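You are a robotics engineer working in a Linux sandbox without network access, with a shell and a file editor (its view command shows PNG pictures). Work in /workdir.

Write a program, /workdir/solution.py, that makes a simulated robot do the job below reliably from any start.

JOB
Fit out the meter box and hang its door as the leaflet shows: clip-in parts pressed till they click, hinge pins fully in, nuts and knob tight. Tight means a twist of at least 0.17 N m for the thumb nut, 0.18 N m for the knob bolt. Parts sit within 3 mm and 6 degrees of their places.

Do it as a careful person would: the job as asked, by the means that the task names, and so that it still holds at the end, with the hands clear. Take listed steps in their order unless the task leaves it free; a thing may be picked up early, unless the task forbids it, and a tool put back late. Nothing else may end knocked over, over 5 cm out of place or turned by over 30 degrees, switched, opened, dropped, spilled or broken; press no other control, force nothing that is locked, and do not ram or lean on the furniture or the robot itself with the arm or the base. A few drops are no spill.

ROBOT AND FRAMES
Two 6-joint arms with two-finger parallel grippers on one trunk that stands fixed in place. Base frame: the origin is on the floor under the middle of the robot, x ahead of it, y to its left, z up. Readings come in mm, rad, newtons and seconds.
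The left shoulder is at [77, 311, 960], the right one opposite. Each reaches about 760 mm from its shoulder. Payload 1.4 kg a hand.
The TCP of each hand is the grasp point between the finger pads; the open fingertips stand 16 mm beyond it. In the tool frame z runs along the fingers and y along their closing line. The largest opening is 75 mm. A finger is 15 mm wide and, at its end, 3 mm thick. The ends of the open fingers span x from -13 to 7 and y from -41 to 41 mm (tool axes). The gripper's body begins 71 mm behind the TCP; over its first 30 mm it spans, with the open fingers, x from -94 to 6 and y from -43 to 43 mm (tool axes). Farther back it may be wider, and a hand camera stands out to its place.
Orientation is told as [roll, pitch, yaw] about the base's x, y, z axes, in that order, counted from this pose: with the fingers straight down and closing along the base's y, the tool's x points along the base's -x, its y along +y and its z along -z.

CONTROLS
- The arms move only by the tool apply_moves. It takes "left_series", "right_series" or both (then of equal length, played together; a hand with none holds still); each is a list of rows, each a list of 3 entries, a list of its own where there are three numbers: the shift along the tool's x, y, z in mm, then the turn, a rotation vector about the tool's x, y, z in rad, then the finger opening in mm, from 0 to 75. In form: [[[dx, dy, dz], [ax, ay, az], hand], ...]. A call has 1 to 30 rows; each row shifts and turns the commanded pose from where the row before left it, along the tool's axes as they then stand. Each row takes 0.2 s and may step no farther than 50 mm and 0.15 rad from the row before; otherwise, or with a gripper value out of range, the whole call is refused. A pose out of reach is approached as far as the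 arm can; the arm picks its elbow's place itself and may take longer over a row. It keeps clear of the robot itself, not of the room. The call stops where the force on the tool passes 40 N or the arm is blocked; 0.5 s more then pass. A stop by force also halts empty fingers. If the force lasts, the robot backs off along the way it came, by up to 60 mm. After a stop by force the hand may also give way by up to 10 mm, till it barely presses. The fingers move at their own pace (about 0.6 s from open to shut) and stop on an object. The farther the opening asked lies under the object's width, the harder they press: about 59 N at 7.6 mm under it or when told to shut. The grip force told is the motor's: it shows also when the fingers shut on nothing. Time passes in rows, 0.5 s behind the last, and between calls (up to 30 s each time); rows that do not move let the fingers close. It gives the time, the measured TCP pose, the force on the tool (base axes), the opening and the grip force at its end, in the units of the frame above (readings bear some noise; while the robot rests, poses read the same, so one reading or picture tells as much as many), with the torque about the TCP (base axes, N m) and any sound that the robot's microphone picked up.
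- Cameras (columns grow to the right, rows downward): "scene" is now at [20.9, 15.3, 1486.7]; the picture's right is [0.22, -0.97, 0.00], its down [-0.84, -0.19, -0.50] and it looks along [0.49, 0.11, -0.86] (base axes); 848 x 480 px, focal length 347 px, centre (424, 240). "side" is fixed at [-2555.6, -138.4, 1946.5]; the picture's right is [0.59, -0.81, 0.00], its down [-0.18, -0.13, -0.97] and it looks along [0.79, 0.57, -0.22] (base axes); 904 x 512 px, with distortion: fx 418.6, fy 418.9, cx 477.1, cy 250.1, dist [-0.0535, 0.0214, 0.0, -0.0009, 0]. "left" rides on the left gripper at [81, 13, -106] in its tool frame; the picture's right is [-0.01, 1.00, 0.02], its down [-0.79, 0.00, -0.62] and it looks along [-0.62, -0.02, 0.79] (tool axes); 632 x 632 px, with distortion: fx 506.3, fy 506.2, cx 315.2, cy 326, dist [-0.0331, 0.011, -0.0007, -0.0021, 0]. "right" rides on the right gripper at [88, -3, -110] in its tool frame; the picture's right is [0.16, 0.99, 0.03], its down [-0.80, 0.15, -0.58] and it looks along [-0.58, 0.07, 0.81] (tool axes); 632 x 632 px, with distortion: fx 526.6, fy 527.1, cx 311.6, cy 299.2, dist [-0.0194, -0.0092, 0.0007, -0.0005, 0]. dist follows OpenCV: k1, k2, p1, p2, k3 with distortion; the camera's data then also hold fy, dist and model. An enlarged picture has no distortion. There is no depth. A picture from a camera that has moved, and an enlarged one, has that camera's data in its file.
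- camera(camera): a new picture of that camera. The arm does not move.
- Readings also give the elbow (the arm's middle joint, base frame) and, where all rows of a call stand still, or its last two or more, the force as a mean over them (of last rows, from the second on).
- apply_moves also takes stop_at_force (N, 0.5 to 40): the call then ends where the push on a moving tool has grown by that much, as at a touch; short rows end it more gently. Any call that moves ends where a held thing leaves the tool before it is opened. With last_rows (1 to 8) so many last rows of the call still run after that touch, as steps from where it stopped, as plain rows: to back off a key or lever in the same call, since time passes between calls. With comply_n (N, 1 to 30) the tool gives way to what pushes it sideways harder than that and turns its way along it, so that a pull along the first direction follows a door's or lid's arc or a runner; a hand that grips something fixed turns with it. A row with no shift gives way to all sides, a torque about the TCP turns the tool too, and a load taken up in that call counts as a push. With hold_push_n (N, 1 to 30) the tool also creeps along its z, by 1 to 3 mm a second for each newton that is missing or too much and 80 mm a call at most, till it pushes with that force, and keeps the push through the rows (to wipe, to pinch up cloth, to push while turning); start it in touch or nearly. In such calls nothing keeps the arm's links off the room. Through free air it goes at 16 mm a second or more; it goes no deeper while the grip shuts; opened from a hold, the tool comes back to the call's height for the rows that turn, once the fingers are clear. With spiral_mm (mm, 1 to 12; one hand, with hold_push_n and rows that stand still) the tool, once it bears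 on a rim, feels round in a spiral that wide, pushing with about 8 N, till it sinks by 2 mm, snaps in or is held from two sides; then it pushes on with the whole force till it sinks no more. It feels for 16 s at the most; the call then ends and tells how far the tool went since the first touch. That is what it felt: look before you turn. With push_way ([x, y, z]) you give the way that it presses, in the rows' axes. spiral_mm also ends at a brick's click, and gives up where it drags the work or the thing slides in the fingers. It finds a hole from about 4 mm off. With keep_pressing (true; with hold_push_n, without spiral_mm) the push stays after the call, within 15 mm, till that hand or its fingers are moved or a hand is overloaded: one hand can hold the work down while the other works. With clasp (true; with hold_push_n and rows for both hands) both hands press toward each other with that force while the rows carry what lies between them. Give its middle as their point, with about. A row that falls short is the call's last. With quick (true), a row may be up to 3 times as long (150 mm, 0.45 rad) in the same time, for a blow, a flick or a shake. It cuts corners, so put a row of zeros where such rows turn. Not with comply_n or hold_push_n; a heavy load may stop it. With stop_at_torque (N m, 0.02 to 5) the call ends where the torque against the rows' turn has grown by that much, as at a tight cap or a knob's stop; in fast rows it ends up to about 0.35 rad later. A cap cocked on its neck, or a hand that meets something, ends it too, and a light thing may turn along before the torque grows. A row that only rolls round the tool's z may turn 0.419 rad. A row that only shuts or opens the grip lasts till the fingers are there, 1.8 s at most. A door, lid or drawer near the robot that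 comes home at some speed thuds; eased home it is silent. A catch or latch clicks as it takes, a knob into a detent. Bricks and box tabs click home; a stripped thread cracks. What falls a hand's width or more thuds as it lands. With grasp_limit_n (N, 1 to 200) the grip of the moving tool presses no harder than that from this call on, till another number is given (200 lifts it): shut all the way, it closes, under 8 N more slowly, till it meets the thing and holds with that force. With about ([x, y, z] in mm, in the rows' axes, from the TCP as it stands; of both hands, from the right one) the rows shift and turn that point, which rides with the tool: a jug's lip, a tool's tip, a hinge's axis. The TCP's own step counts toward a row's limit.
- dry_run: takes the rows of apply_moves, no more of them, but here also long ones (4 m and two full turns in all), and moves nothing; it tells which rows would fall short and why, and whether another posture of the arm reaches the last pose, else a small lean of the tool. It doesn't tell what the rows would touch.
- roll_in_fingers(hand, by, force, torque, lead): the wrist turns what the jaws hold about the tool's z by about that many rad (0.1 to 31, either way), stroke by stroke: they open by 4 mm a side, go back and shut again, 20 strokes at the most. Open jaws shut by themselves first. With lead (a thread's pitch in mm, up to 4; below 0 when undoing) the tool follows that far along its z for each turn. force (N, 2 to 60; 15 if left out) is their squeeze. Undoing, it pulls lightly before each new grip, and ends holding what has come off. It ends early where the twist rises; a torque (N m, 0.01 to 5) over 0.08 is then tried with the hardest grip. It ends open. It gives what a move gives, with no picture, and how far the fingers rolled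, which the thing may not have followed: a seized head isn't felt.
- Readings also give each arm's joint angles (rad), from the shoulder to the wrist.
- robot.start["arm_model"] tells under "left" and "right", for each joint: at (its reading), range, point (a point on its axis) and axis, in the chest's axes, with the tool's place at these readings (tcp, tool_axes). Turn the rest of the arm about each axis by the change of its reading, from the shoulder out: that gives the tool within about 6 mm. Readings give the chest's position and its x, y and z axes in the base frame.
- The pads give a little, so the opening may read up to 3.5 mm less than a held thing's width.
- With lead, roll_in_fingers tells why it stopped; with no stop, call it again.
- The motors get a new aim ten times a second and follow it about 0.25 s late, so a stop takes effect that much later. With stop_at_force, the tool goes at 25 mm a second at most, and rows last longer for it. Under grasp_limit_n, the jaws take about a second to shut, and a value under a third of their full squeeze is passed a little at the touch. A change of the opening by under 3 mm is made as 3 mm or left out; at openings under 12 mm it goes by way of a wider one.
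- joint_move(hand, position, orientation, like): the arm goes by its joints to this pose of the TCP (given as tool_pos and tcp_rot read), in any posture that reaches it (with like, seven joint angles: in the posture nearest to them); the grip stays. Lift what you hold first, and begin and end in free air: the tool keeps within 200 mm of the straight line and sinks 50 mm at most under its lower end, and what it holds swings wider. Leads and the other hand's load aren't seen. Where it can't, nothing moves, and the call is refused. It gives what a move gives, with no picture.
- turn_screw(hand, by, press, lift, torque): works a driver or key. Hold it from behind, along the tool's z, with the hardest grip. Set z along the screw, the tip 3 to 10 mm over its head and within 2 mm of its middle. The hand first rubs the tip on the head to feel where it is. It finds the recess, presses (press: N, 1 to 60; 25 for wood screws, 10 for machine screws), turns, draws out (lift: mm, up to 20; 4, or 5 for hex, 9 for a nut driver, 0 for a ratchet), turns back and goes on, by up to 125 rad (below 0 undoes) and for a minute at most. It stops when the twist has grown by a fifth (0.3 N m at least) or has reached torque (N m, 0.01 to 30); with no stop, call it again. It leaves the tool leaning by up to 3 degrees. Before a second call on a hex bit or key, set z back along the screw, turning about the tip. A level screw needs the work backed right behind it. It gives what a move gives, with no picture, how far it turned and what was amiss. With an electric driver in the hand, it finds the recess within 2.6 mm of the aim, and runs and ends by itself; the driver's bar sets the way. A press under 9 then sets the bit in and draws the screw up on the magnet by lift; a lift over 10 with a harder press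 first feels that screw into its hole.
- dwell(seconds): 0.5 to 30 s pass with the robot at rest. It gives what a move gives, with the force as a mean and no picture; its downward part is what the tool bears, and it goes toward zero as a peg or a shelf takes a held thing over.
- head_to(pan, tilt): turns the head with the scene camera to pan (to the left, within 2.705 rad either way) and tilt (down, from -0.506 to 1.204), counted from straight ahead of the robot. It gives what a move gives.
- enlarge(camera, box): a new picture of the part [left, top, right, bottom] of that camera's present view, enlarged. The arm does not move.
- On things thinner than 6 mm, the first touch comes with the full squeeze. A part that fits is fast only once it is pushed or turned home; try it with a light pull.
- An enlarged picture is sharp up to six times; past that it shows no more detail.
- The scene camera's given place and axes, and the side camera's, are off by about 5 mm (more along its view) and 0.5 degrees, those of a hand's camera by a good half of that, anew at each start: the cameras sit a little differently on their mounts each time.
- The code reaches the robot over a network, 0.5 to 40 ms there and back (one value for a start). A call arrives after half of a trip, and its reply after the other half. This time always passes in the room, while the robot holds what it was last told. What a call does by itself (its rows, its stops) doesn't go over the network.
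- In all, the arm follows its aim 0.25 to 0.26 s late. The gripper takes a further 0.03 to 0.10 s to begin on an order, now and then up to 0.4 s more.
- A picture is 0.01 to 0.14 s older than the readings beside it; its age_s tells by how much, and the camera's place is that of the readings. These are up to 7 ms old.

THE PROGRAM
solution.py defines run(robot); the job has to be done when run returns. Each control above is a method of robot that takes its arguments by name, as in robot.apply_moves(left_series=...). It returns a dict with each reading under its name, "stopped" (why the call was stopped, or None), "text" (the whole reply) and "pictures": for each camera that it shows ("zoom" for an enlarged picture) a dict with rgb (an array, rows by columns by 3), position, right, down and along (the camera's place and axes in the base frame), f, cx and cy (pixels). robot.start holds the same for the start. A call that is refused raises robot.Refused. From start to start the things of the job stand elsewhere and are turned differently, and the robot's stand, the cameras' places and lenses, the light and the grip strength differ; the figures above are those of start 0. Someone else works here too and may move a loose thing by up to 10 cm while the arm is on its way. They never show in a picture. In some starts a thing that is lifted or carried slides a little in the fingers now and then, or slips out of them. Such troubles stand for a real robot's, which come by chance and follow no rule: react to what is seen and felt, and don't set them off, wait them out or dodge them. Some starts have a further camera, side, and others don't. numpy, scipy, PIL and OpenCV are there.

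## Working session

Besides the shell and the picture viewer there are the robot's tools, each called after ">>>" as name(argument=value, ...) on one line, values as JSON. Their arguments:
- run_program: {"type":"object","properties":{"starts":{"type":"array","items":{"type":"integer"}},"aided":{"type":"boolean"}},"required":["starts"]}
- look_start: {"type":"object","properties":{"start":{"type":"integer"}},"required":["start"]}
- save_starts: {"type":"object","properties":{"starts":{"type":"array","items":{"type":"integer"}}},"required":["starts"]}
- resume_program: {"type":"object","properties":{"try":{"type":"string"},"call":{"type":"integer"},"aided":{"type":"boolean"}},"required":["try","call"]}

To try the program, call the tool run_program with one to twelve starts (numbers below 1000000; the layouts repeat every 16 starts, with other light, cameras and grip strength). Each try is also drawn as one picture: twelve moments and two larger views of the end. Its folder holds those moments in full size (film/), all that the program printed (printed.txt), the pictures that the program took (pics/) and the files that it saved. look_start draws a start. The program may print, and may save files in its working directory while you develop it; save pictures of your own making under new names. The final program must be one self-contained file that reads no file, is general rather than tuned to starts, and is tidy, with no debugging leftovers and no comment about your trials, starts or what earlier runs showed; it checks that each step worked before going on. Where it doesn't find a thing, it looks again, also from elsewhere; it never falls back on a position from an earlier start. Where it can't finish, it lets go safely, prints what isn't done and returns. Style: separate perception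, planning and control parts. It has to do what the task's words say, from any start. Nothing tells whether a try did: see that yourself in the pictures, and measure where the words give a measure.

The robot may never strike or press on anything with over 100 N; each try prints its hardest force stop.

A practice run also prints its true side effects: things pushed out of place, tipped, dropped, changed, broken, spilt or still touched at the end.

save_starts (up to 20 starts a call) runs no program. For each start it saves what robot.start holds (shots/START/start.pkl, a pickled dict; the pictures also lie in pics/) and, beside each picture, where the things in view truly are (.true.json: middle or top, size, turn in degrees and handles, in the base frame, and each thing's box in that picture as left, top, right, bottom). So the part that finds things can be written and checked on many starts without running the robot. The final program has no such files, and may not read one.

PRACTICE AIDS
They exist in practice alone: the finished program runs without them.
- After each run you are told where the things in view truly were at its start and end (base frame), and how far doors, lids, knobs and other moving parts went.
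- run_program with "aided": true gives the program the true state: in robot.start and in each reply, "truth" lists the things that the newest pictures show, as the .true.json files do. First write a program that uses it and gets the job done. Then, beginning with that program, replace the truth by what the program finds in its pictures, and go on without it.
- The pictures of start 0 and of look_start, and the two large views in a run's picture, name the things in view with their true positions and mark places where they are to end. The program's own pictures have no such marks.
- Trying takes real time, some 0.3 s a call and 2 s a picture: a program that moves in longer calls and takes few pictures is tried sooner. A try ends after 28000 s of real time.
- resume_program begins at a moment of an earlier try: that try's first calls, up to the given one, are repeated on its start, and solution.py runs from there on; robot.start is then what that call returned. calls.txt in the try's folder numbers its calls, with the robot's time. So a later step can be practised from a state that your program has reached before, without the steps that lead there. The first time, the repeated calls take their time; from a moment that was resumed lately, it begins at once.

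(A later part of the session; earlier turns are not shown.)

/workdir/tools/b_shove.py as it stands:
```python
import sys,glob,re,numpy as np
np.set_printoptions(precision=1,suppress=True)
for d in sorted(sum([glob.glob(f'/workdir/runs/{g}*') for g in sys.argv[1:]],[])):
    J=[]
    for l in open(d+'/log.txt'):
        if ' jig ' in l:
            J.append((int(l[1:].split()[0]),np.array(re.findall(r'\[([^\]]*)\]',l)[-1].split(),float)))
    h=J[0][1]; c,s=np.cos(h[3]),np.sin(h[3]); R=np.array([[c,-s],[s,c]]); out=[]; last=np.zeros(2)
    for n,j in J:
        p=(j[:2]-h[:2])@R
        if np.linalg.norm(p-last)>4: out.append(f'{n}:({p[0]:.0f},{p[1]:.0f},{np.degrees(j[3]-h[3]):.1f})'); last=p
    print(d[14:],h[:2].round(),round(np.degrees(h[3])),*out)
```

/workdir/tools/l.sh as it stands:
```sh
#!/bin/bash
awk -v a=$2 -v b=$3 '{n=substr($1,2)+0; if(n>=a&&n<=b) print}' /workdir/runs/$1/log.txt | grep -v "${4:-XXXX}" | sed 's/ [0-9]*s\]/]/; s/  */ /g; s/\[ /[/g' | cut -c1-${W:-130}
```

>>> run_program(starts=[49,58,61,59,62,63,64,52], aided=true)

```text
start 49: the program ran to its end; ended at 2381 s after 1396 calls; force stops 1, the hardest at 40 N; side effects: none; picture: runs/051_start49/film.png
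truly, at the start (base frame, mm): fuse board middle [657.0, -399.0, 758.0], turned 86.0 degrees; case door middle [671.0, 210.0, 769.0], turned 77.0 degrees; hinge pin middle [506.0, 290.0, 770.0], turned 86.0 degrees; hinge pin middle [550.0, 284.0, 770.0], turned 12.0 degrees; cable grommet middle [402.0, -128.0, 743.0], turned 7.0 degrees; cable grommet middle [568.0, -240.0, 757.0], turned -157.0 degrees; earth grommet middle [420.0, -52.0, 743.0], turned 128.0 degrees; thumb nut middle [521.0, 109.0, 757.0], turned -51.0 degrees; thumb nut middle [372.0, -370.0, 743.0], turned -119.0 degrees; fuse carrier middle [416.0, -245.0, 756.0], turned 112.0 degrees; fuse carrier middle [397.0, -404.0, 756.0], turned -43.0 degrees; fuse carrier middle [473.0, -385.0, 756.0], turned 53.0 degrees; neutral link middle [435.0, -420.0, 758.0], turned 77.0 degrees; electric meter middle [525.0, -312.0, 765.0], turned -149.0 degrees; terminal cover middle [547.0, -399.0, 757.0], turned 106.0 degrees; sight window middle [475.0, 86.0, 756.0], turned -149.0 degrees
truly, at the end (base frame, mm): case door middle [631.0, -74.0, 825.0], turned -97.0 degrees; hinge pin middle [716.0, -200.0, 819.0], turned -19.0 degrees; hinge pin middle [744.0, 27.0, 819.0], turned 5.0 degrees; electric meter middle [656.0, -51.0, 788.0], turned -97.0 degrees; sight window middle [672.0, -52.0, 822.0], turned 83.0 degrees; knob bolt middle [548.0, -65.0, 822.0], turned -150.0 degrees
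[883 1531s] TROUBLE stopped in row 3 (right hand): the force on the tool passed its limit at 40 N (the readings are from
All parts are fitted.
[1396 2380s] home off [-13.   9.] 0.2 3128s real 127s cpu

start 58: the program ran to its end; ended at 3054 s after 1793 calls; force stops 0; side effects: none; picture: runs/051_start58/film.png
truly, at the start (base frame, mm): fuse board middle [753.0, -193.0, 758.0], turned 84.0 degrees; case door middle [671.0, 381.0, 769.0], turned 95.0 degrees; hinge pin middle [485.0, 422.0, 770.0], turned 92.0 degrees; hinge pin middle [529.0, 426.0, 770.0], turned 92.0 degrees; cable grommet middle [458.0, 225.0, 744.0], turned -25.0 degrees; cable grommet middle [532.0, -148.0, 757.0], turned -82.0 degrees; earth grommet middle [425.0, 312.0, 744.0], turned -2.0 degrees; thumb nut middle [509.0, -3.0, 757.0], turned -25.0 degrees; thumb nut middle [458.0, 163.0, 746.0], turned 93.0 degrees; fuse carrier middle [510.0, -352.0, 752.0], turned -161.0 degrees; fuse carrier middle [528.0, -194.0, 756.0], turned 13.0 degrees; fuse carrier middle [562.0, -223.0, 764.0], turned 105.0 degrees; neutral link middle [583.0, -283.0, 758.0], turned -83.0 degrees; main switch middle [648.0, -306.0, 768.0], turned -23.0 degrees; electric meter middle [620.0, -151.0, 765.0], turned -159.0 degrees; terminal cover middle [626.0, -275.0, 757.0], turned -102.0 degrees
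truly, at the end (base frame, mm): case door middle [670.0, 80.0, 825.0], turned -85.0 degrees; hinge pin middle [777.0, -25.0, 818.0], turned -173.0 degrees; hinge pin middle [760.0, 200.0, 818.0], turned 173.0 degrees; electric meter middle [691.0, 108.0, 788.0], turned -86.0 degrees; sight window middle [705.0, 110.0, 821.0], turned 94.0 degrees; knob bolt middle [588.0, 74.0, 821.0], turned 167.0 degrees
[135 270s] NO ROOM earth grommet
[334 608s] TROUBLE a pose is out of reach
[396 714s] TROUBLE a pose is out of reach
[456 785s] TROUBLE the earth grommet has slipped in the fingers
[491 841s] TROUBLE a pose is out of reach
[542 919s] TROUBLE a pose is out of reach
[572 966s] TROUBLE the fingers shut to 0.0 mm on the 19.4 mm of the earth grommet
[1514 2576s] TROUBLE the hinge pin does not enter its seat
All parts are fitted.
[1793 3054s] home off [ 2. -2.] -0.2 3539s real 175s cpu

start 61: the program ran to its end; ended at 2589 s after 1577 calls; force stops 2, the hardest at 45 N; side effects: none; picture: runs/051_start61/film.png
truly, at the start (base frame, mm): fuse board middle [732.0, -184.0, 763.0], turned 81.0 degrees; case door middle [674.0, 431.0, 774.0], turned 87.0 degrees; hinge pin middle [495.0, 514.0, 775.0], turned 86.0 degrees; hinge pin middle [540.0, 513.0, 775.0], turned 86.0 degrees; cable grommet middle [518.0, 218.0, 762.0], turned 129.0 degrees; cable grommet middle [475.0, 286.0, 762.0], turned 138.0 degrees; earth grommet middle [468.0, 192.0, 762.0], turned 81.0 degrees; thumb nut middle [454.0, 22.0, 762.0], turned 46.0 degrees; thumb nut middle [438.0, -307.0, 747.0], turned 148.0 degrees; fuse carrier middle [477.0, -284.0, 761.0], turned -146.0 degrees; fuse carrier middle [497.0, -120.0, 761.0], turned 174.0 degrees; fuse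 carrier middle [449.0, -165.0, 761.0], turned -84.0 degrees; neutral link middle [469.0, -234.0, 763.0], turned -93.0 degrees; main switch middle [545.0, -145.0, 763.0], turned 54.0 degrees; electric meter middle [519.0, -48.0, 770.0], turned 72.0 degrees; terminal cover middle [550.0, -221.0, 762.0], turned -84.0 degrees
truly, at the end (base frame, mm): fuse board middle [666.0, 145.0, 782.0], turned -92.0 degrees; case door middle [645.0, 144.0, 832.0], turned -93.0 degrees; hinge pin middle [741.0, 23.0, 825.0], turned 177.0 degrees; hinge pin middle [752.0, 256.0, 825.0], turned 175.0 degrees; fuse carrier middle [688.0, 83.0, 797.0], turned -93.0 degrees; fuse carrier middle [689.0, 114.0, 797.0], turned -92.0 degrees; neutral link middle [629.0, 111.0, 787.0], turned -93.0 degrees; main switch middle [694.0, 229.0, 796.0], turned -92.0 degrees; electric meter middle [669.0, 172.0, 793.0], turned -92.0 degrees; terminal cover middle [640.0, 173.0, 792.0], turned 87.0 degrees; sight window middle [684.0, 170.0, 828.0], turned 87.0 degrees; knob bolt middle [560.0, 148.0, 828.0], turned -35.0 degrees
[204 355s] TROUBLE stopped in row 4 (left hand): the force on the tool passed its limit at 45 N (the readings are from 
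[241 397s] TROUBLE a pose is out of reach
[960 1642s] TROUBLE the fingers shut to 14.1 mm on the 10.7 mm of the neutral link
[1026 1714s] NO ROOM main switch
[1218 2015s] TROUBLE stopped in row 4 (left hand): the force on the tool passed its limit at 40 N (the readings are from 
All parts are fitted.
[1577 2589s] home off [-1. -2.] -0.8 3251s real 149s cpu

start 59: the program ran to its end; ended at 2681 s after 1645 calls; force stops 0; side effects: none; picture: runs/051_start59/film.png
truly, at the start (base frame, mm): fuse board middle [682.0, -81.0, 769.0], turned 86.0 degrees; case door middle [576.0, 460.0, 780.0], turned 99.0 degrees; hinge pin middle [382.0, 512.0, 781.0], turned 99.0 degrees; hinge pin middle [427.0, 518.0, 781.0], turned 99.0 degrees; cable grommet middle [353.0, 386.0, 758.0], turned -83.0 degrees; cable grommet middle [384.0, 70.0, 754.0], turned -168.0 degrees; earth grommet middle [416.0, 191.0, 768.0], turned -127.0 degrees; thumb nut middle [425.0, 258.0, 768.0], turned -95.0 degrees; thumb nut middle [401.0, -32.0, 754.0], turned -51.0 degrees; fuse carrier middle [579.0, -291.0, 753.0], turned -166.0 degrees; fuse carrier middle [479.0, -76.0, 775.0], turned -7.0 degrees; fuse carrier middle [431.0, -127.0, 767.0], turned 118.0 degrees; neutral link middle [453.0, -201.0, 769.0], turned -95.0 degrees; main switch middle [570.0, -221.0, 769.0], turned -150.0 degrees; electric meter middle [552.0, -38.0, 776.0], turned 5.0 degrees; terminal cover middle [555.0, -139.0, 768.0], turned 139.0 degrees
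truly, at the end (base frame, mm): case door middle [584.0, 192.0, 837.0], turned -81.0 degrees; hinge pin middle [701.0, 93.0, 830.0], turned -168.0 degrees; hinge pin middle [667.0, 321.0, 830.0], turned 178.0 degrees; electric meter middle [602.0, 224.0, 799.0], turned -81.0 degrees; sight window middle [618.0, 225.0, 833.0], turned -82.0 degrees; knob bolt middle [501.0, 180.0, 833.0], turned -49.0 degrees
[72 173s] NO ROOM fuse carrier
[80 193s] TROUBLE stopped in row 5 (right hand): the held thing left the tool; the commanded pose is now the measured 
[98 213s] NO ROOM fuse carrier
[869 1480s] TROUBLE a pose is out of reach
[1043 1748s] TROUBLE stopped in row 6 (left hand): the held thing left the tool; the commanded pose is now the measured o
[1341 2160s] TROUBLE the hinge pin does not enter its seat
All parts are fitted.
[1645 2681s] home off [-21.   1.] 1.8 3299s real 151s cpu

start 62: the program ran to its end; ended at 950 s after 732 calls; force stops 0; side effects: none; picture: runs/051_start62/film.png
truly, at the start (base frame, mm): fuse board middle [707.0, -405.0, 758.0], turned -85.0 degrees; case door middle [703.0, 290.0, 769.0], turned -93.0 degrees; hinge pin middle [518.0, 354.0, 770.0], turned 85.0 degrees; hinge pin middle [565.0, 352.0, 770.0], turned 85.0 degrees; cable grommet middle [511.0, 132.0, 757.0], turned -96.0 degrees; cable grommet middle [520.0, -40.0, 757.0], turned -132.0 degrees; earth grommet middle [467.0, 150.0, 742.0], turned -42.0 degrees; thumb nut middle [452.0, -164.0, 742.0], turned 164.0 degrees; thumb nut middle [452.0, -73.0, 742.0], turned -145.0 degrees; fuse carrier middle [603.0, -453.0, 755.0], turned 21.0 degrees; fuse carrier middle [496.0, -394.0, 755.0], turned -70.0 degrees; fuse carrier middle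 [509.0, -309.0, 755.0], turned 9.0 degrees; neutral link middle [463.0, -301.0, 758.0], turned 103.0 degrees; main switch middle [574.0, -422.0, 757.0], turned 93.0 degrees; electric meter middle [572.0, -208.0, 765.0], turned 82.0 degrees; terminal cover middle [603.0, -330.0, 756.0], turned 117.0 degrees
truly, at the end (base frame, mm): fuse board middle [687.0, -22.0, 778.0], turned -88.0 degrees; case door middle [670.0, 302.0, 769.0], turned -88.0 degrees; hinge pin middle [479.0, 349.0, 770.0], turned -179.0 degrees; hinge pin middle [527.0, 351.0, 770.0], turned -179.0 degrees; thumb nut middle [515.0, -104.0, 756.0], turned 103.0 degrees; thumb nut middle [482.0, 38.0, 769.0], turned -177.0 degrees; fuse carrier middle [636.0, -447.0, 755.0], turned 25.0 degrees; fuse carrier middle [525.0, -397.0, 755.0], turned -56.0 degrees; fuse carrier middle [530.0, -311.0, 755.0], turned 14.0 degrees; neutral link middle [484.0, -308.0, 758.0], turned 108.0 degrees; main switch middle [605.0, -418.0, 757.0], turned 76.0 degrees; electric meter middle [584.0, -206.0, 765.0], turned 87.0 degrees; terminal cover middle [626.0, -324.0, 756.0], turned 122.0 degrees; sight window middle [491.0, 32.0, 755.0], turned -111.0 degrees; knob bolt middle [506.0, 291.0, 777.0], turned -88.0 degrees
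[84 182s] TROUBLE stopped in row 15 (left hand): the held thing left the tool; the commanded pose is now the measured 
[224 360s] TROUBLE stopped in row 7 (right hand): the held thing left the tool; the commanded pose is now the measured 
[335 525s] TROUBLE no grasp takes the thumb nut to its place
[360 548s] TROUBLE no grasp takes the thumb nut to its place
[386 572s] TROUBLE no grasp takes the thumb nut to its place
[411 594s] TROUBLE no grasp takes the thumb nut to its place
[436 617s] TROUBLE no grasp takes the thumb nut to its place
[462 641s] TROUBLE no grasp takes the thumb nut to its place
[487 664s] TROUBLE no grasp takes the thumb nut to its place
[513 687s] TROUBLE no grasp takes the thumb nut to its place
[538 711s] TROUBLE no grasp takes the thumb nut to its place
[563 734s] TROUBLE no grasp takes the thumb nut to its place
[589 757s] TROUBLE no grasp takes the thumb nut to its place
[614 780s] TROUBLE no grasp takes the thumb nut to its place
[614 780s] TROUBLE no grasp takes the thumb nut to its place
Stopped because no grasp takes the thumb nut to its place. Not done: thumb nut, thumb nut, fuse carrier, fuse carrier, fuse carrier, neutral link, main switch, electric meter, terminal cover, case door, hinge pin, hinge pin, knob bolt, sight window.
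[732 950s] home off [-9. -5.] 5.1 1026s real 131s cpu

start 63: the program ran to its end; ended at 2036 s after 1171 calls; force stops 0; side effects: none; picture: runs/051_start63/film.png
truly, at the start (base frame, mm): fuse board middle [704.0, -370.0, 768.0], turned -54.0 degrees; case door middle [648.0, 367.0, 779.0], turned 88.0 degrees; hinge pin middle [448.0, 451.0, 780.0], turned 92.0 degrees; hinge pin middle [496.0, 451.0, 780.0], turned 92.0 degrees; cable grommet middle [460.0, 167.0, 767.0], turned -64.0 degrees; cable grommet middle [425.0, 136.0, 767.0], turned 174.0 degrees; earth grommet middle [435.0, 20.0, 767.0], turned -141.0 degrees; thumb nut middle [472.0, 16.0, 766.0], turned 108.0 degrees; thumb nut middle [396.0, -294.0, 751.0], turned 127.0 degrees; fuse carrier middle [453.0, -33.0, 765.0], turned 34.0 degrees; fuse carrier middle [430.0, -180.0, 765.0], turned -139.0 degrees; fuse carrier middle [488.0, -222.0, 765.0], turned 93.0 degrees; neutral link middle [440.0, -266.0, 768.0], turned 29.0 degrees; electric meter middle [563.0, -167.0, 775.0], turned -4.0 degrees; terminal cover middle [550.0, -243.0, 766.0], turned -14.0 degrees; sight window middle [456.0, 247.0, 765.0], turned 178.0 degrees
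truly, at the end (base frame, mm): fuse board middle [639.0, 72.0, 788.0], turned -90.0 degrees; case door middle [616.0, 71.0, 839.0], turned -90.0 degrees; hinge pin middle [723.0, -50.0, 832.0], turned -178.0 degrees; hinge pin middle [722.0, 194.0, 832.0], turned 177.0 degrees; fuse carrier middle [664.0, 41.0, 803.0], turned -90.0 degrees; fuse carrier middle [664.0, 9.0, 803.0], turned -90.0 degrees; electric meter middle [641.0, 101.0, 799.0], turned -90.0 degrees; sight window middle [656.0, 100.0, 835.0], turned 90.0 degrees; knob bolt middle [528.0, 71.0, 836.0], turned 30.0 degrees
All parts are fitted.
[1171 2036s] home off [-5.  2.] 1.0 2567s real 123s cpu

start 64: the program ran to its end; ended at 2192 s after 1265 calls; force stops 1, the hardest at 40 N; side effects: none; picture: runs/051_start64/film.png
truly, at the start (base frame, mm): fuse board middle [674.0, -261.0, 766.0], turned -65.0 degrees; case door middle [596.0, 370.0, 777.0], turned 91.0 degrees; hinge pin middle [406.0, 432.0, 778.0], turned 88.0 degrees; hinge pin middle [451.0, 433.0, 778.0], turned 88.0 degrees; cable grommet middle [404.0, 174.0, 765.0], turned 21.0 degrees; cable grommet middle [435.0, 106.0, 765.0], turned -2.0 degrees; earth grommet middle [362.0, 326.0, 751.0], turned 11.0 degrees; thumb nut middle [435.0, -105.0, 765.0], turned -48.0 degrees; thumb nut middle [365.0, -47.0, 750.0], turned -156.0 degrees; fuse carrier middle [415.0, 53.0, 764.0], turned 134.0 degrees; fuse carrier middle [418.0, -298.0, 764.0], turned 118.0 degrees; fuse carrier middle [450.0, -220.0, 764.0], turned 36.0 degrees; neutral link middle [390.0, -278.0, 766.0], turned 59.0 degrees; main switch middle [485.0, -316.0, 766.0], turned -151.0 degrees; electric meter middle [533.0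, -130.0, 773.0], turned 119.0 degrees; terminal cover middle [519.0, -252.0, 765.0], turned -75.0 degrees
truly, at the end (base frame, mm): case door middle [573.0, 78.0, 834.0], turned -87.0 degrees; hinge pin middle [679.0, -33.0, 827.0], turned -174.0 degrees; hinge pin middle [667.0, 197.0, 827.0], turned 14.0 degrees; electric meter middle [594.0, 105.0, 796.0], turned -87.0 degrees; sight window middle [609.0, 107.0, 830.0], turned -87.0 degrees; knob bolt middle [489.0, 72.0, 830.0], turned 83.0 degrees
[675 1203s] NO ROOM fuse carrier
[719 1285s] TROUBLE stopped in row 4 (left hand): the force on the tool passed its limit at 40 N (the readings are from 
All parts are fitted.
[1265 2192s] home off [-4.  2.] 2.6 2647s real 125s cpu

start 52: the program ran to its end; ended at 2507 s after 1526 calls; force stops 1, the hardest at 40 N; side effects: none; picture: runs/051_start52/film.png
truly, at the start (base frame, mm): fuse board middle [739.0, -382.0, 770.0], turned 104.0 degrees; case door middle [664.0, 287.0, 781.0], turned 91.0 degrees; hinge pin middle [477.0, 349.0, 782.0], turned 92.0 degrees; hinge pin middle [524.0, 348.0, 782.0], turned 92.0 degrees; cable grommet middle [432.0, 11.0, 756.0], turned -21.0 degrees; cable grommet middle [423.0, 179.0, 758.0], turned -88.0 degrees; earth grommet middle [518.0, 141.0, 769.0], turned 36.0 degrees; thumb nut middle [502.0, -41.0, 769.0], turned -164.0 degrees; thumb nut middle [474.0, 33.0, 769.0], turned 72.0 degrees; fuse carrier middle [429.0, -430.0, 763.0], turned 179.0 degrees; fuse carrier middle [461.0, -369.0, 776.0], turned -90.0 degrees; fuse carrier middle [626.0, -404.0, 768.0], turned 65.0 degrees; neutral link middle [494.0, -308.0, 770.0], turned 90.0 degrees; main switch middle [494.0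, -431.0, 770.0], turned 144.0 degrees; electric meter middle [575.0, -267.0, 777.0], turned 16.0 degrees; terminal cover middle [598.0, -352.0, 769.0], turned -139.0 degrees
truly, at the end (base frame, mm): fuse board middle [662.0, -25.0, 790.0], turned -90.0 degrees; case door middle [642.0, -24.0, 840.0], turned -90.0 degrees; hinge pin middle [746.0, -144.0, 833.0], turned -11.0 degrees; hinge pin middle [745.0, 95.0, 833.0], turned 14.0 degrees; fuse carrier middle [687.0, -56.0, 804.0], turned 90.0 degrees; fuse carrier middle [687.0, -87.0, 804.0], turned -90.0 degrees; main switch middle [687.0, 62.0, 803.0], turned -90.0 degrees; electric meter middle [664.0, 3.0, 801.0], turned -90.0 degrees; terminal cover middle [634.0, 3.0, 799.0], turned -90.0 degrees; sight window middle [681.0, 4.0, 836.0], turned 90.0 degrees; knob bolt middle [554.0, -25.0, 837.0], turned -93.0 degrees
[87 169s] NO ROOM fuse carrier
[1001 1746s] TROUBLE stopped in row 1 (left hand): the force on the tool passed its limit at 40 N (the readings are from 
[1182 1980s] TROUBLE the hinge pin does not enter its seat
All parts are fitted.
[1526 2507s] home off [-3.  2.] 1.0 3107s real 142s cpu
```

```bash
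cd /workdir/tools; export OMP_NUM_THREADS=1; python3 b_shove.py 051; W=170 ./l.sh 051_start62 46 360 'sight\|load \|home\|part \|push\|off ' | head -70; cat state.py
```

```text
051_start49 [621. -79.] -96 238:(-6,-129,2.3) 1366:(-10,-50,0.0) 1396:(-12,9,0.0)
051_start52 [634. -34.] -91 215:(-2,-154,1.1) 1494:(-4,-76,0.0) 1526:(-3,2,1.1)
051_start58 [668.  90.] -84 220:(4,-136,-1.1) 1766:(1,-62,1.7) 1793:(2,-2,-0.6)
051_start59 [590. 173.] -83 243:(-9,-134,5.2) 1615:(-10,-64,2.9) 1645:(-20,1,1.7)
051_start61 [635. 145.] -92 181:(9,-154,-2.9) 1546:(-5,-65,-0.6) 1577:(-1,-2,-0.6)
051_start62 [655. -30.] -92 167:(6,-129,-3.4) 659:(0,-96,0.6) 683:(-0,-66,2.3) 708:(-5,-35,4.6) 732:(-9,-5,5.2)
051_start63 [604.  70.] -91 132:(4,-135,-1.7) 1141:(-3,-55,0.6) 1171:(-4,2,1.1)
051_start64 [557.  66.] -90 156:(-4,-84,1.1) 1238:(-7,-36,0.0) 1265:(-4,2,2.3)
[47] find case door [(0.64, array([693., 291., 771.]))]
[47] find fuse board [(0.66, array([700., -401., 760.]))]
[47] find electric meter [(0.55, array([565., -206., 767.]))]
[47] find main switch [(0.54, array([567., -418., 759.]))]
[47] find terminal cover [(0.72, array([596., -326., 758.]))]
[47] find fuse carrier [(0.59, array([503., -306., 757.])), (0.53, array([490., -391., 757.]))]
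[47] find neutral link [(0.58, array([457., -299., 760.]))]
[47] find cable grommet [(0.77, array([512., -39., 759.])), (0.73, array([503., 132., 759.]))]
[47] find earth grommet [(0.79, array([458., 150., 745.]))]
[47] find thumb nut [(0.76, array([444., -71., 744.])), (0.64, array([445., -162., 744.]))]
[47] find fuse carrier [(0.55, array([596., -449., 757.]))]
[47] survey missing []
[47] CHECKPOINT bearings 151s real 33s cpu
[56] pick earth grommet left 20.7 reads 18.6 lean 30 grip 54.4 tip [1.1 -0.1 8.2] plan [1. -0. 7.9]
[83] pick thumb nut left 22.2 reads 21.5 lean 22 grip 54.2 tip [1.2 -0.2 6.9] plan [1.5 -0. 7.1]
[84] NOTE stopped in row 15 (left hand): the held thing left the tool; the commanded pose is now the measured one
[84] TROUBLE stopped in row 15 (left hand): the held thing left the tool; the commanded pose is now the measured 
[84] one draw_near:2547 <lambda>:2842 persist:2522 secure:2561 put_on_board:2434 put:2311 hover:2286 travel:2224 fly:2145 drive:2174 
[84] SAVED 210s real 37s cpu
[93] jig 0.64 n1200 [0.1 0. 0. ] [0. 0. -0.] [655.09 -30.28 761.85 -1.61 0.99]
[99] find thumb nut [(0.68, array([492., 46., 758.]))]
[99] survey missing []
[109] pick thumb nut right 22.2 reads 20.0 lean 30 grip 53.9 tip [1.2 -0.1 8.9] plan [1. -0. 9.1]
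[124] jig 0.64 n1200 [0.1 0. 0. ] [0. 0. -0.] [655.09 -30.28 761.85 -1.61 0.99]
[130] survey missing []
[167] jig 0.61 n1200 [-0.2 0.1 0. ] [0. 0. -0.] [526.41 -31.09 761.85 -1.67 0.99]
[173] jig 0.62 n1200 [-0.2 0.1 0. ] [0. 0. -0.] [526.4 -31.07 761.85 -1.67 0.99]
[185] survey missing []
[185] CHECKPOINT pulled 364s real 44s cpu
[194] pick cable grommet left 25.3 reads 23.8 lean 2 grip 53.8 tip [0.6 0.9 5.9] plan [0. 0. 7.6]
[200] misfit 2.2 [-0.5 -0.1]
[202] NOTE heard: snap
[206] CHECKPOINT cable grommet 400s real 46s cpu
[211] jig 0.63 n1200 [-0.2 -0. 0. ] [0. 0. 0.1] [526.25 -31.13 761.85 -1.66 0.99]
[223] pick cable grommet right 25.3 reads 23.8 lean 1 grip 54.1 tip [-1.7 1.1 9.5] plan [0. 0. 9.6]
[224] NOTE stopped in row 7 (right hand): the held thing left the tool; the commanded pose is now the measured one
[224] TROUBLE stopped in row 7 (right hand): the held thing left the tool; the commanded pose is now the measured 
[224] one persist:2522 carry_out:2564 fit:2594 clip_in:2645 offers:2618 hover:2286 travel:2224 fly:2145 drive:2174 
[224] SAVED 426s real 48s cpu
[234] jig 0.62 n1200 [-0.1 0. 0. ] [0. 0. -0.] [526.42 -31.08 761.85 -1.67 0.99]
[246] find cable grommet [(0.78, array([382., -33., 759.]))]
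[246] survey missing []
[258] pick cable grommet right 25.3 reads 24.1 lean 1 grip 53.9 tip [0.1 0.1 7. ] plan [0. 0. 7.6]
[265] misfit 4.3 [-0.2 0.9]
[266] NOTE heard: snap
[270] CHECKPOINT cable grommet 483s real 53s cpu
[275] jig 0.63 n1200 [-0.1 -0.1 0. ] [0. 0. 0.1] [526.29 -31.18 761.85 -1.66 0.99]
[288] pick earth grommet left 20.7 reads 18.6 lean 1 grip 54.1 tip [-0.8 0.5 9.2] plan [0. 0. 9.6]
[294] misfit 1.3 [-0.2 0.2]
[296] NOTE heard: snap
[300] CHECKPOINT earth grommet 524s real 56s cpu
[305] jig 0.64 n1200 [0. -0. 0.] [0. 0. 0.] [526.3 -31.18 761.85 -1.66 0.99]
[314] pick fuse board right 36.3 reads 35.7 lean 22 grip 53.5 tip [36.7 22.5 14.5] plan [36.6 22.7 14.8]
[320] misfit 0.2 [0.6 -0.6]
[322] misfit 0.2 [0.7 -0.5]
[327] depth fuse board True 0.77 n500 [0.1 0. 0.4] [0. 0. -0.]
[327] CHECKPOINT fuse board 570s real 59s cpu
[331] jig 0.65 n1200 [-0.1 -0.1 0. ] [0. 0. -0.] [526.21 -31.25 761.85 -1.66 0.99]
[333] find thumb nut [(0.01, array([665., 118., 761.]))]
[335] find thumb nut [(0.68, array([360., 48., 760.]))]
[335] TROUBLE no grasp takes the thumb nut to its place
[335] <module>:75 run:2846 run:2751 <lambda>:2842 persist:2522 carry_out:2564 fit:2587 fetch:2577 bring:2418 
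[335] SAVED 583s real 62s cpu
[344] jig 0.63 n1200 [-0.2 0.1 0. ] [0. 0. -0.] [526.31 -31.19 761.85 -1.67 0.99]
[356] recheck thumb nut [361. 48. 760.] 0.46 0.77 n91 [5.2 5.6 0.2] [12.2 -2. 0.9]
[356] recheck hinge pin [400. 359. 772.] 0.44 0.40 n117 [-0.1 0.3 -0. ] [-1.1 8.7 0.4]
[356] find thumb nut [(0.77, array([366., 54., 758.]))]
[356] survey missing []
[358] find thumb nut [(0.06, array([665., 114., 761.]))]
[360] find thumb nut [(0.69, array([361., 48., 760.]))]
"""from state import *; h=load(run,n): a checkpoint, offline"""
import glob,sys
exec(compile(''.join(open(f).read() for f in sorted(glob.glob('/workdir/src/*.py')))+open('/workdir/exp/dev3.py').read(),'solution.py','exec'))
from sheet import sheet
import json
def log(*a): pass
def drawn(*a,**k): pass
class R0: start={'clock':0}; Refused=Exception
def load(run,n): return restore(R0,run,n)
def pic(run,n):
    f=glob.glob(f'/workdir/runs/{run}/pics/{n:03d}_*.png')[0]; p=json.load(open(f[:-3]+'json')); p['rgb']=cv2.imread(f)[:,:,::-1].copy(); return p
import functools
@functools.lru_cache(None)
def picmap(run):
    c=[int(l.split()[0]) for l in open(f'/workdir/runs/{run}/calls.txt') if l.split()[-1] in('camera','enlarge')]
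    f=sorted((x for x in glob.glob(f'/workdir/runs/{run}/pics/*.png') if not os.path.basename(x).startswith('000_')),key=lambda x:int(os.path.basename(x).split('_')[0]))
    assert len(c)>=len(f),(len(c),len(f))
    return dict(zip(c[len(c)-len(f):],f))
def pic(run,n):
    f=picmap(run)[n]; p=json.load(open(f[:-3]+'json')); p['rgb']=cv2.imread(f)[:,:,::-1].copy(); p['name']=f.split('_')[-1][:-4]; return p
```

View /workdir/runs/051_start62/film.png

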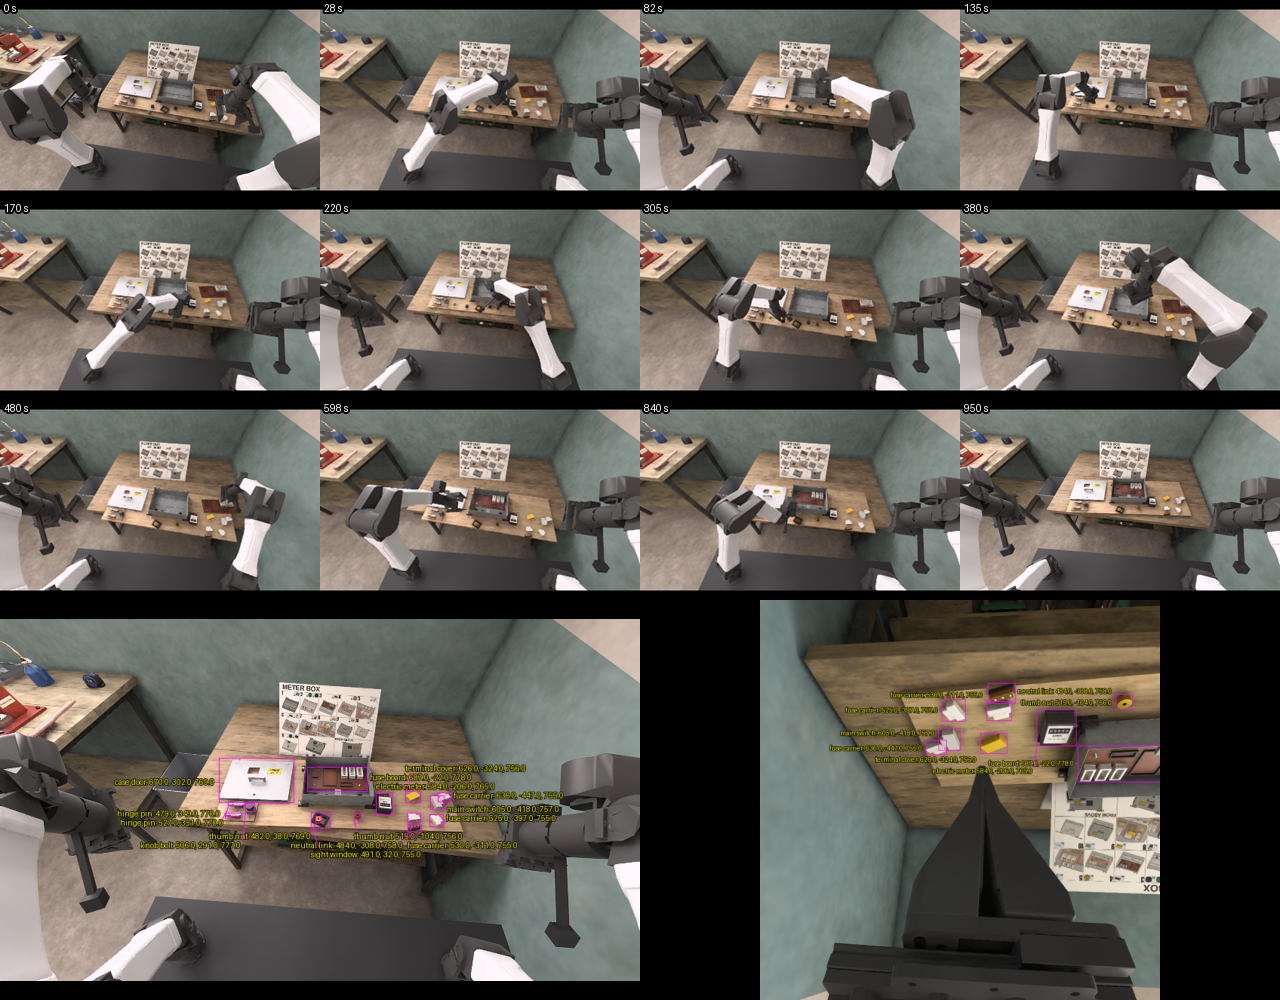

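```bash
cd /workdir/tools; export OMP_NUM_THREADS=1; nproc; sed -n 1,236p ../src/c_models.py
```

```text
1


# ======================================================================================
# The kit's parts at full size (a kit is some percent larger or smaller as a whole).
# Each part's frame has the box's axes once it is fitted: x right, y back, z up.
# ======================================================================================

ALONG_X = pose(rotation=rot(Y * math.pi / 2))
BENCH_TOP, BOARD_TOP, FLOOR, RAIL_TOP, RIM = -25.8, -11.7, 2.3, 7.8, 59.9
BOARD_X, BOARD_Y, BENCH_HALF, BENCH_FRONT = (-459.6, 459.6), (-195.2, 154.4), 575.0, -231.0
STUDS = ((-92.0, -10.0), (92.0, -10.0))
CABLE_HOLES, EARTH_HOLE = ((-88.0, -67.0), (88.0, -67.0)), (-42.0, -67.0)
KNOB_HOLE, HINGE_Y, HINGE_Z, HINGE_END = (0.0, -83.0), 112.0, 62.0, 134.0
RACK = np.array([-381.8, -141.35, BOARD_TOP])
PINS_IN_RACK = [pose(RACK + (30.5, y, 21.8), rot(-Y * math.pi / 2)) for y in (-24, 24)]
KNOB_IN_RACK = pose(RACK + (59.0, 0.0, 12.2), rot(Z * math.pi / 8))
FUSE_BASES, BASE_FLOOR = ((30.8, 25.5), (62.8, 25.5), (94.8, 25.5)), 10.7
SWITCH_FRAME, METER_FRAME, LINK_FRAME = (-89.1, 26.5), (-29.05, 2.4), (36.75, -37.55)
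CUT_OUT, DOOR_TOP = (-29.0, 45.9), 13.55


def box_items():
    items = fence((0, 0), (260.8, 200.8), 1.6, (FLOOR, RIM), "steel") + [block(264, 204, (0, FLOOR), "steel")]
    items += [block(228.3, (y - 6.6, y + 6.6), (FLOOR, RAIL_TOP), "steel", weight=0.5) for y in (-10.1, 67.5)]
    items += [drum(2.9, (RAIL_TOP, 22.0), "steel", at, 12) for at in STUDS]
    items += [Mark(circle(8.3, FLOOR, at), "hole") for at in CABLE_HOLES]
    items += [Mark(circle(5.8, FLOOR, EARTH_HOLE), "hole"), Mark(circle(3.1, RIM + 0.2, KNOB_HOLE, 12), "hole"),
              block(22.2, (-100.4, -73.0), (53.0, RIM + 0.2), "steel")]
    for side, ends in itertools.product((-1, 1), ((92.0, 104.0), (122.0, HINGE_END))):
        items.append(drum(5.25, sorted(side * np.array(ends)), "steel", (-HINGE_Z, HINGE_Y), 16).moved(ALONG_X))
    return items


def board_items():
    items = [block(BOARD_X, BOARD_Y, (BENCH_TOP, BOARD_TOP), "wood")]
    for side in (-1, 1):
        for x, y in (((107, 151), (-108, -102)), ((132, 151), (-102, -81)), ((132, 151), (82, 110))):
            items.append(block(side * np.array(x), y, (BOARD_TOP, 7), "iron", weight=0))
    return items


def rack_items():
    items = [block((-42.8, 76.6), 83.5, (0, 7.7), "wood"), block((45, 73), 28, (7.7, 26.2), "wood")]
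    for y in (-24, 24):
        items += [block((-9, 23), (y - 9, y + 9), (7.7, 19.8), "wood"),
                  block((-9, 23), (y - 9, y - 2.4), (19.8, 24), "wood"),
                  block((-9, 23), (y + 2.4, y + 9), (19.8, 24), "wood"),
                  block((-28, -16.7), (y - 2.7, y + 2.7), (7.7, 16.3), "wood")]
    return [item.moved(pose(RACK)) for item in items]


def fuse_board_items():
    items = [block(240, 123, (0, 4.1), "brown", bevel=0.5)]
    items += [Mark(circle(3.55, 4.1, (x, -37.5), 12), "hole") for x, _ in STUDS]
    for at, size in ((SWITCH_FRAME, (18.7, 54.9)), (METER_FRAME, (52.7, 92.7)), (LINK_FRAME, (44.7, 16.8))):
        items += fence(at, size, 3.0, (4.1, 9.1), "black")
    for at in FUSE_BASES:
        items += fence(at, (14.55, 42.5), 4.85, (BASE_FLOOR, 19.0), "white")
        items.append(block(24.25, 52.2, (4.1, BASE_FLOOR), "white").moved(pose((*at, 0))))
    return items


def door_items():
    x, y = CUT_OUT
    items = [block(271.3, 211.3, (0, DOOR_TOP), "steel"), block(68, (-17, -7), (33, 41.5), "steel", bevel=1.5),
             Mark(rectangle((x - 23.75, x + 23.75), (y - 18.75, y + 18.75), DOOR_TOP), "hole"),
             Mark(rectangle((31.7, 88.6), (27.3, 64.4), DOOR_TOP), "yellow"),
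             Mark(circle(4.25, DOOR_TOP, KNOB_HOLE, 12), "hole")]
    for side in (-1, 1):
        strap = sorted((side * 105.2, side * 120.7))
        items += [block((side * 26, side * 34), (-17, -7), (DOOR_TOP, 33), "steel", bevel=1.0),
                  block(strap, (85.3, 107.5), (DOOR_TOP, DOOR_TOP + 1.6), "steel"),
                  drum(5.25, strap, "steel", (-13.0, HINGE_Y), 16).moved(ALONG_X)]
    return items


def meter_items():
    return [block(51.8, 92, (0, 7.9), "black", bevel=0.8), block(51.5, (-14.9, 46), (7.9, 34.3), "black", bevel=2.0),
            block(42.9, (-42.9, -20), (7.9, 18.2), "black", bevel=0.7),
            Mark(rectangle(44.5, (-14.3, 42.0), 34.3), "white"), Mark(rectangle(37.2, (19.8, 34.65), 34.3), "ink"),
            *(Mark(circle(3.0, 18.2, (x, -31.3), 12), "brass") for x in (-15, -5, 5, 15))]


def grommet_items(radius, colour):
    spigot, recess = radius - 5.0, radius - 6.5
    return [drum((spigot - 1.3, spigot), (0, 1.6), colour, weight=0.6), drum(spigot, (1.6, 5.5), colour, weight=0.6),
            drum(radius, (5.5, 14.0), colour), drum((radius, recess), (14.0, 17.0), colour, weight=0.6),
            Mark(circle(recess, 17.0), "hole", weight=0)]


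def nut_items():
    return [drum(7.0, (0, 6.0), "brass"), drum(11.6, (6.0, 16.0), "brass", sides=12),
            Mark(circle(3.1, 16.0), "hole"), Mark(circle(3.1, 0.0)[::-1], "hole")]


def carrier_items():
    return [block(14, 42, (0, 11.3), "white", bevel=0.6), block(14, 42, (11.3, 16.9), "ivory", bevel=1.5),
            block(11, 30, (16.9, 31), "white", bevel=2.6)]


def link_items():
    return [block(44, 15.8, (0, 8.2), "black", bevel=1.0), block(39.8, 11.2, (8.2, 19.1), "brass", bevel=0.5),
            *(Mark(circle(3.25, 19.1, (x, 0), 12), "screw") for x in (-13, 0, 13))]


def switch_items():
    return [block(17.9, 54, (0, 23.9), "white", bevel=0.7), block(17.9, 28, (23.9, 33.1), "white", bevel=0.7),
            block(12, 5.8, (33.1, 39), "red", bevel=1.0)]


def pin_items():
    return [drum((0.4, 2.0), (0, 4.5), "steel", sides=12), drum(2.0, (4.5, 43.5), "steel", sides=12),
            drum(5.5, (43.5, 61.0), "steel")]


def window_items():
    return [*fence((0, 0), (40, 30), 3.4, (0, 4.0), "black"), *fence((0, 0), (40, 30), 8.0, (4.0, 12.7), "black")]


def knob_items():
    return [drum(15.0, (20.0, 32.0), "grey", sides=8, smooth=False, bevel=0.5), drum(8.0, (14.0, 20.0), "grey"),
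            drum(2.8, (3.0, 14.0), "steel", sides=12), drum((1.2, 2.8), (0, 3.0), "steel", sides=12)]


BOX, BOARD, RACK_SHAPE = Shape(box_items(), 3.0), Shape(board_items(), 8.0), Shape(rack_items())
UP, DOWN, ON_X, ON_Y = [np.eye(3)], [rot(X * math.pi)], [rot(Y * math.pi / 2)], [rot(X * math.pi / 2)]


def bench_relief(home, bodies):
    """The relief of some bodies on the bench; `home` is the box as it first stood there."""
    void = home.world(rectangle(3000, (BENCH_FRONT - 800, BENCH_FRONT - 45), BENCH_TOP))
    return Relief(void[0, 2], void, bodies)


class Kind:
    """A sort of part.

    `colour` tells it from the bench, `rests` are the ways it can lie, `folds` counts the turns about z that
    leave it alike, `holds` are the pairs of faces to take it by, `weight` is in newtons, and `leans` are the
    angles by which it may tilt at a step in the ground.
    """

    def __init__(self, name, items, colour, rests, folds, holds, weight=0.2, leans=(0.3, 0.6, 0.9)):
        self.name, self.colour, self.rests, self.holds = name, colour, rests, holds
        self.weight, self.leans = weight, leans
        self.round, self.large = folds >= 8, Shape(items, 0).radius > 100
        self.shape = Shape(items, 3.0 if self.large else 1.5)
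        self.least_score = 0.3 if self.large else {"steel": 0.2, "grey": 0.23}.get(colour, 0.3)
        self.stands = rests[:2] if len(rests) > 1 and abs(rests[1][2, 2]) < 0.1 else rests[:1]
        self.alike = np.array([pose(rotation=rot(Z * 2 * math.pi * k / folds)) for k in range(folds)])


Hold = collections.namedtuple("Hold", "across up width length height middle")


def sides(across, width, length, z, at=(0, 0)):
    """A hold by two upright faces."""
    return Hold(across, Z, width, length, z[1] - z[0], np.array([*at, np.mean(z)]))


def ends(width, length, breadth):
    """A hold by top and bottom, for a part that lies on its side."""
    return Hold(Z, Y, width, length, breadth, width / 2 * Z)


CABLE_GROMMET = Kind("cable grommet", grommet_items(13.0, "black"), "black", UP + ON_X + DOWN, 24,
                     [sides(X, 25.7, 9, (5.5, 14)), ends(17, 11, 11)])
EARTH_GROMMET = Kind("earth grommet", grommet_items(10.6, "green"), "green", UP + ON_X + DOWN, 24,
                     [sides(X, 21.0, 9, (5.5, 14)), ends(17, 8, 8)])
FUSE_BOARD = Kind("fuse board", fuse_board_items(), "brown", UP, 1,
                  [sides(Y, 52.2, 24, (4.1, 19), FUSE_BASES[0]), sides(X, 4.85, 36, (11, 19), (21.1, 23)),
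                   sides(X, 36.85, 36, (11, 19), (37.1, 23))], 2.0, (0.12, 0.35))
NUT = Kind("thumb nut", nut_items(), "brass", UP + ON_X + DOWN, 12, [sides(X, 22.5, 9, (6, 16)), ends(16, 11, 11)])
CARRIER = Kind("fuse carrier", carrier_items(), "white", UP + ON_X + DOWN + ON_Y, 2,
               [sides(X, 11, 27, (18, 30)), sides(Y, 30, 9, (18, 30)), sides(Y, 42, 13, (0, 16)),
                sides(X, 14, 40, (0, 16)), ends(31, 8, 25)])
LINK = Kind("neutral link", link_items(), "brass", UP + ON_Y + DOWN, 2,
            [sides(Y, 11.2, 39, (8.2, 19)), sides(X, 39.8, 11, (8.2, 19)), ends(19.1, 39, 11)], 0.4)
SWITCH = Kind("main switch", switch_items(), "white", UP + ON_X + ON_Y, 2,
              [sides(X, 17.9, 28, (15, 33)), sides(Y, 54, 17, (8, 23.9)), sides(Y, 28, 17, (23.9, 33))], 0.5)
METER = Kind("electric meter", meter_items(), "black", UP + ON_X + [ON_X[0].T], 1,
             [sides(X, 51.5, 44, (12, 33), (0, 7)), sides(Y, 60.9, 44, (19, 33), (0, 15.5))], 1.5)
COVER = Kind("terminal cover", [block(48.6, 28.6, (0, 15.9), "yellow", bevel=0.6)], "yellow", UP + ON_Y, 2,
             [sides(X, 48.6, 28, (2, 15.9)), sides(Y, 28.6, 48, (2, 15.9))])
DOOR = Kind("case door", door_items(), "steel", UP, 1,
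            [sides(Y, 10, 50, (33, 41.5), (0, -12)), sides(X, 68, 10, (20, 41), (0, -12))], 4.5, (0.12, 0.3))
PIN = Kind("hinge pin", pin_items(), "steel", ON_X, 24, [sides(X, 10.9, 7, (43.5, 61))])
KNOB = Kind("knob bolt", knob_items(), "grey", DOWN + ON_X + UP + [rot(Y * 62 * DEG)], 8,
            [sides(X, 29.0, 11, (20, 32))], leans=(-0.15, 0.4, 0.8))
WINDOW = Kind("sight window", window_items(), "black", UP + DOWN, 2,
              [sides(X, 56, 45, (4, 12.7)), sides(Y, 46, 55, (4, 12.7))])


# ======================================================================================
# The gripper, in the tool's frame.
# ======================================================================================

FINGER_FRONT, FINGERTIP, PAD_MIDDLE = 6.0, 16.5, (0, 0, 9.0)
FINGER_SECTIONS = (  # z, x of the back edge, then the inner and outer face's distance from the opening
    (15.0, -6.2, -0.2, 2.55), (-11.5, -29.8, 0.7, 7.3), (-37.0, -54.3, 2.75, 17.9),
    (-51.0, -94.0, 4.0, 23.0), (-65.0, -94.0, 4.0, 24.0))


def finger_rings(opening, side):
    return [rectangle((back, FINGER_FRONT), (side * (opening / 2 + inner), side * (opening / 2 + outer)), z)
            for z, back, inner, outer in FINGER_SECTIONS]


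@functools.lru_cache(maxsize=64)
def gripper_shape(opening):
    """What the gripper hides from a camera, and the outline of its fingers."""
    items = [block((-88, 7), 120, (-85, -64), "dark", weight=0), drum(29, (-200, -85), "dark", (-44, 0), 8, weight=0)]
    for side in (-1, 1):
        rings = finger_rings(opening, side)
        items += [Piece(rings[k + 1], rings[k], "dark", weight=float(k < 2)) for k in range(4)]
    shape = Shape(items, 1.5)
    shape.smooth[:] = True
    return shape


@functools.lru_cache(maxsize=256)
def gripper_balls(opening, camera=(90, 0, -118)):
    """Balls (x, y, z, radius) that cover the gripper and its camera, for checking clearances."""
    balls = []
    for side in (-1, 1):
        rings = finger_rings(opening, side)
        rings[0][:, 2] = FINGERTIP
        for k, (step, radius) in enumerate(((3.5, 0.0), (6.5, 1.0), (12.0, 3.0), (16.0, 4.0))):
            for share in np.arange(0, 1, step / (rings[k][0, 2] - rings[k + 1][0, 2])):
                ring = rings[k] + share * (rings[k + 1] - rings[k])
                for a, b in zip(ring, np.roll(ring, -1, 0)):
                    count = math.ceil(norm(b - a) / (2 * step))
                    balls += [(*(a + (b - a) * i / count), radius) for i in range(count)]
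    balls += [(x, y, -75, 13) for x in (-80, -60, -40, -20, -2) for y in (-33, -11, 11, 33)]
    balls += [(-44, 0, z, 33) for z in (-100, -125, -150, -175)] + [(-78, 0, -95, 22), (*camera, 17)]
    balls += [(*(np.array([-15, 0, camera[2]]) * (1 - t) + np.array(camera) * t), 8) for t in np.arange(0.1, 1, 0.1)]
```

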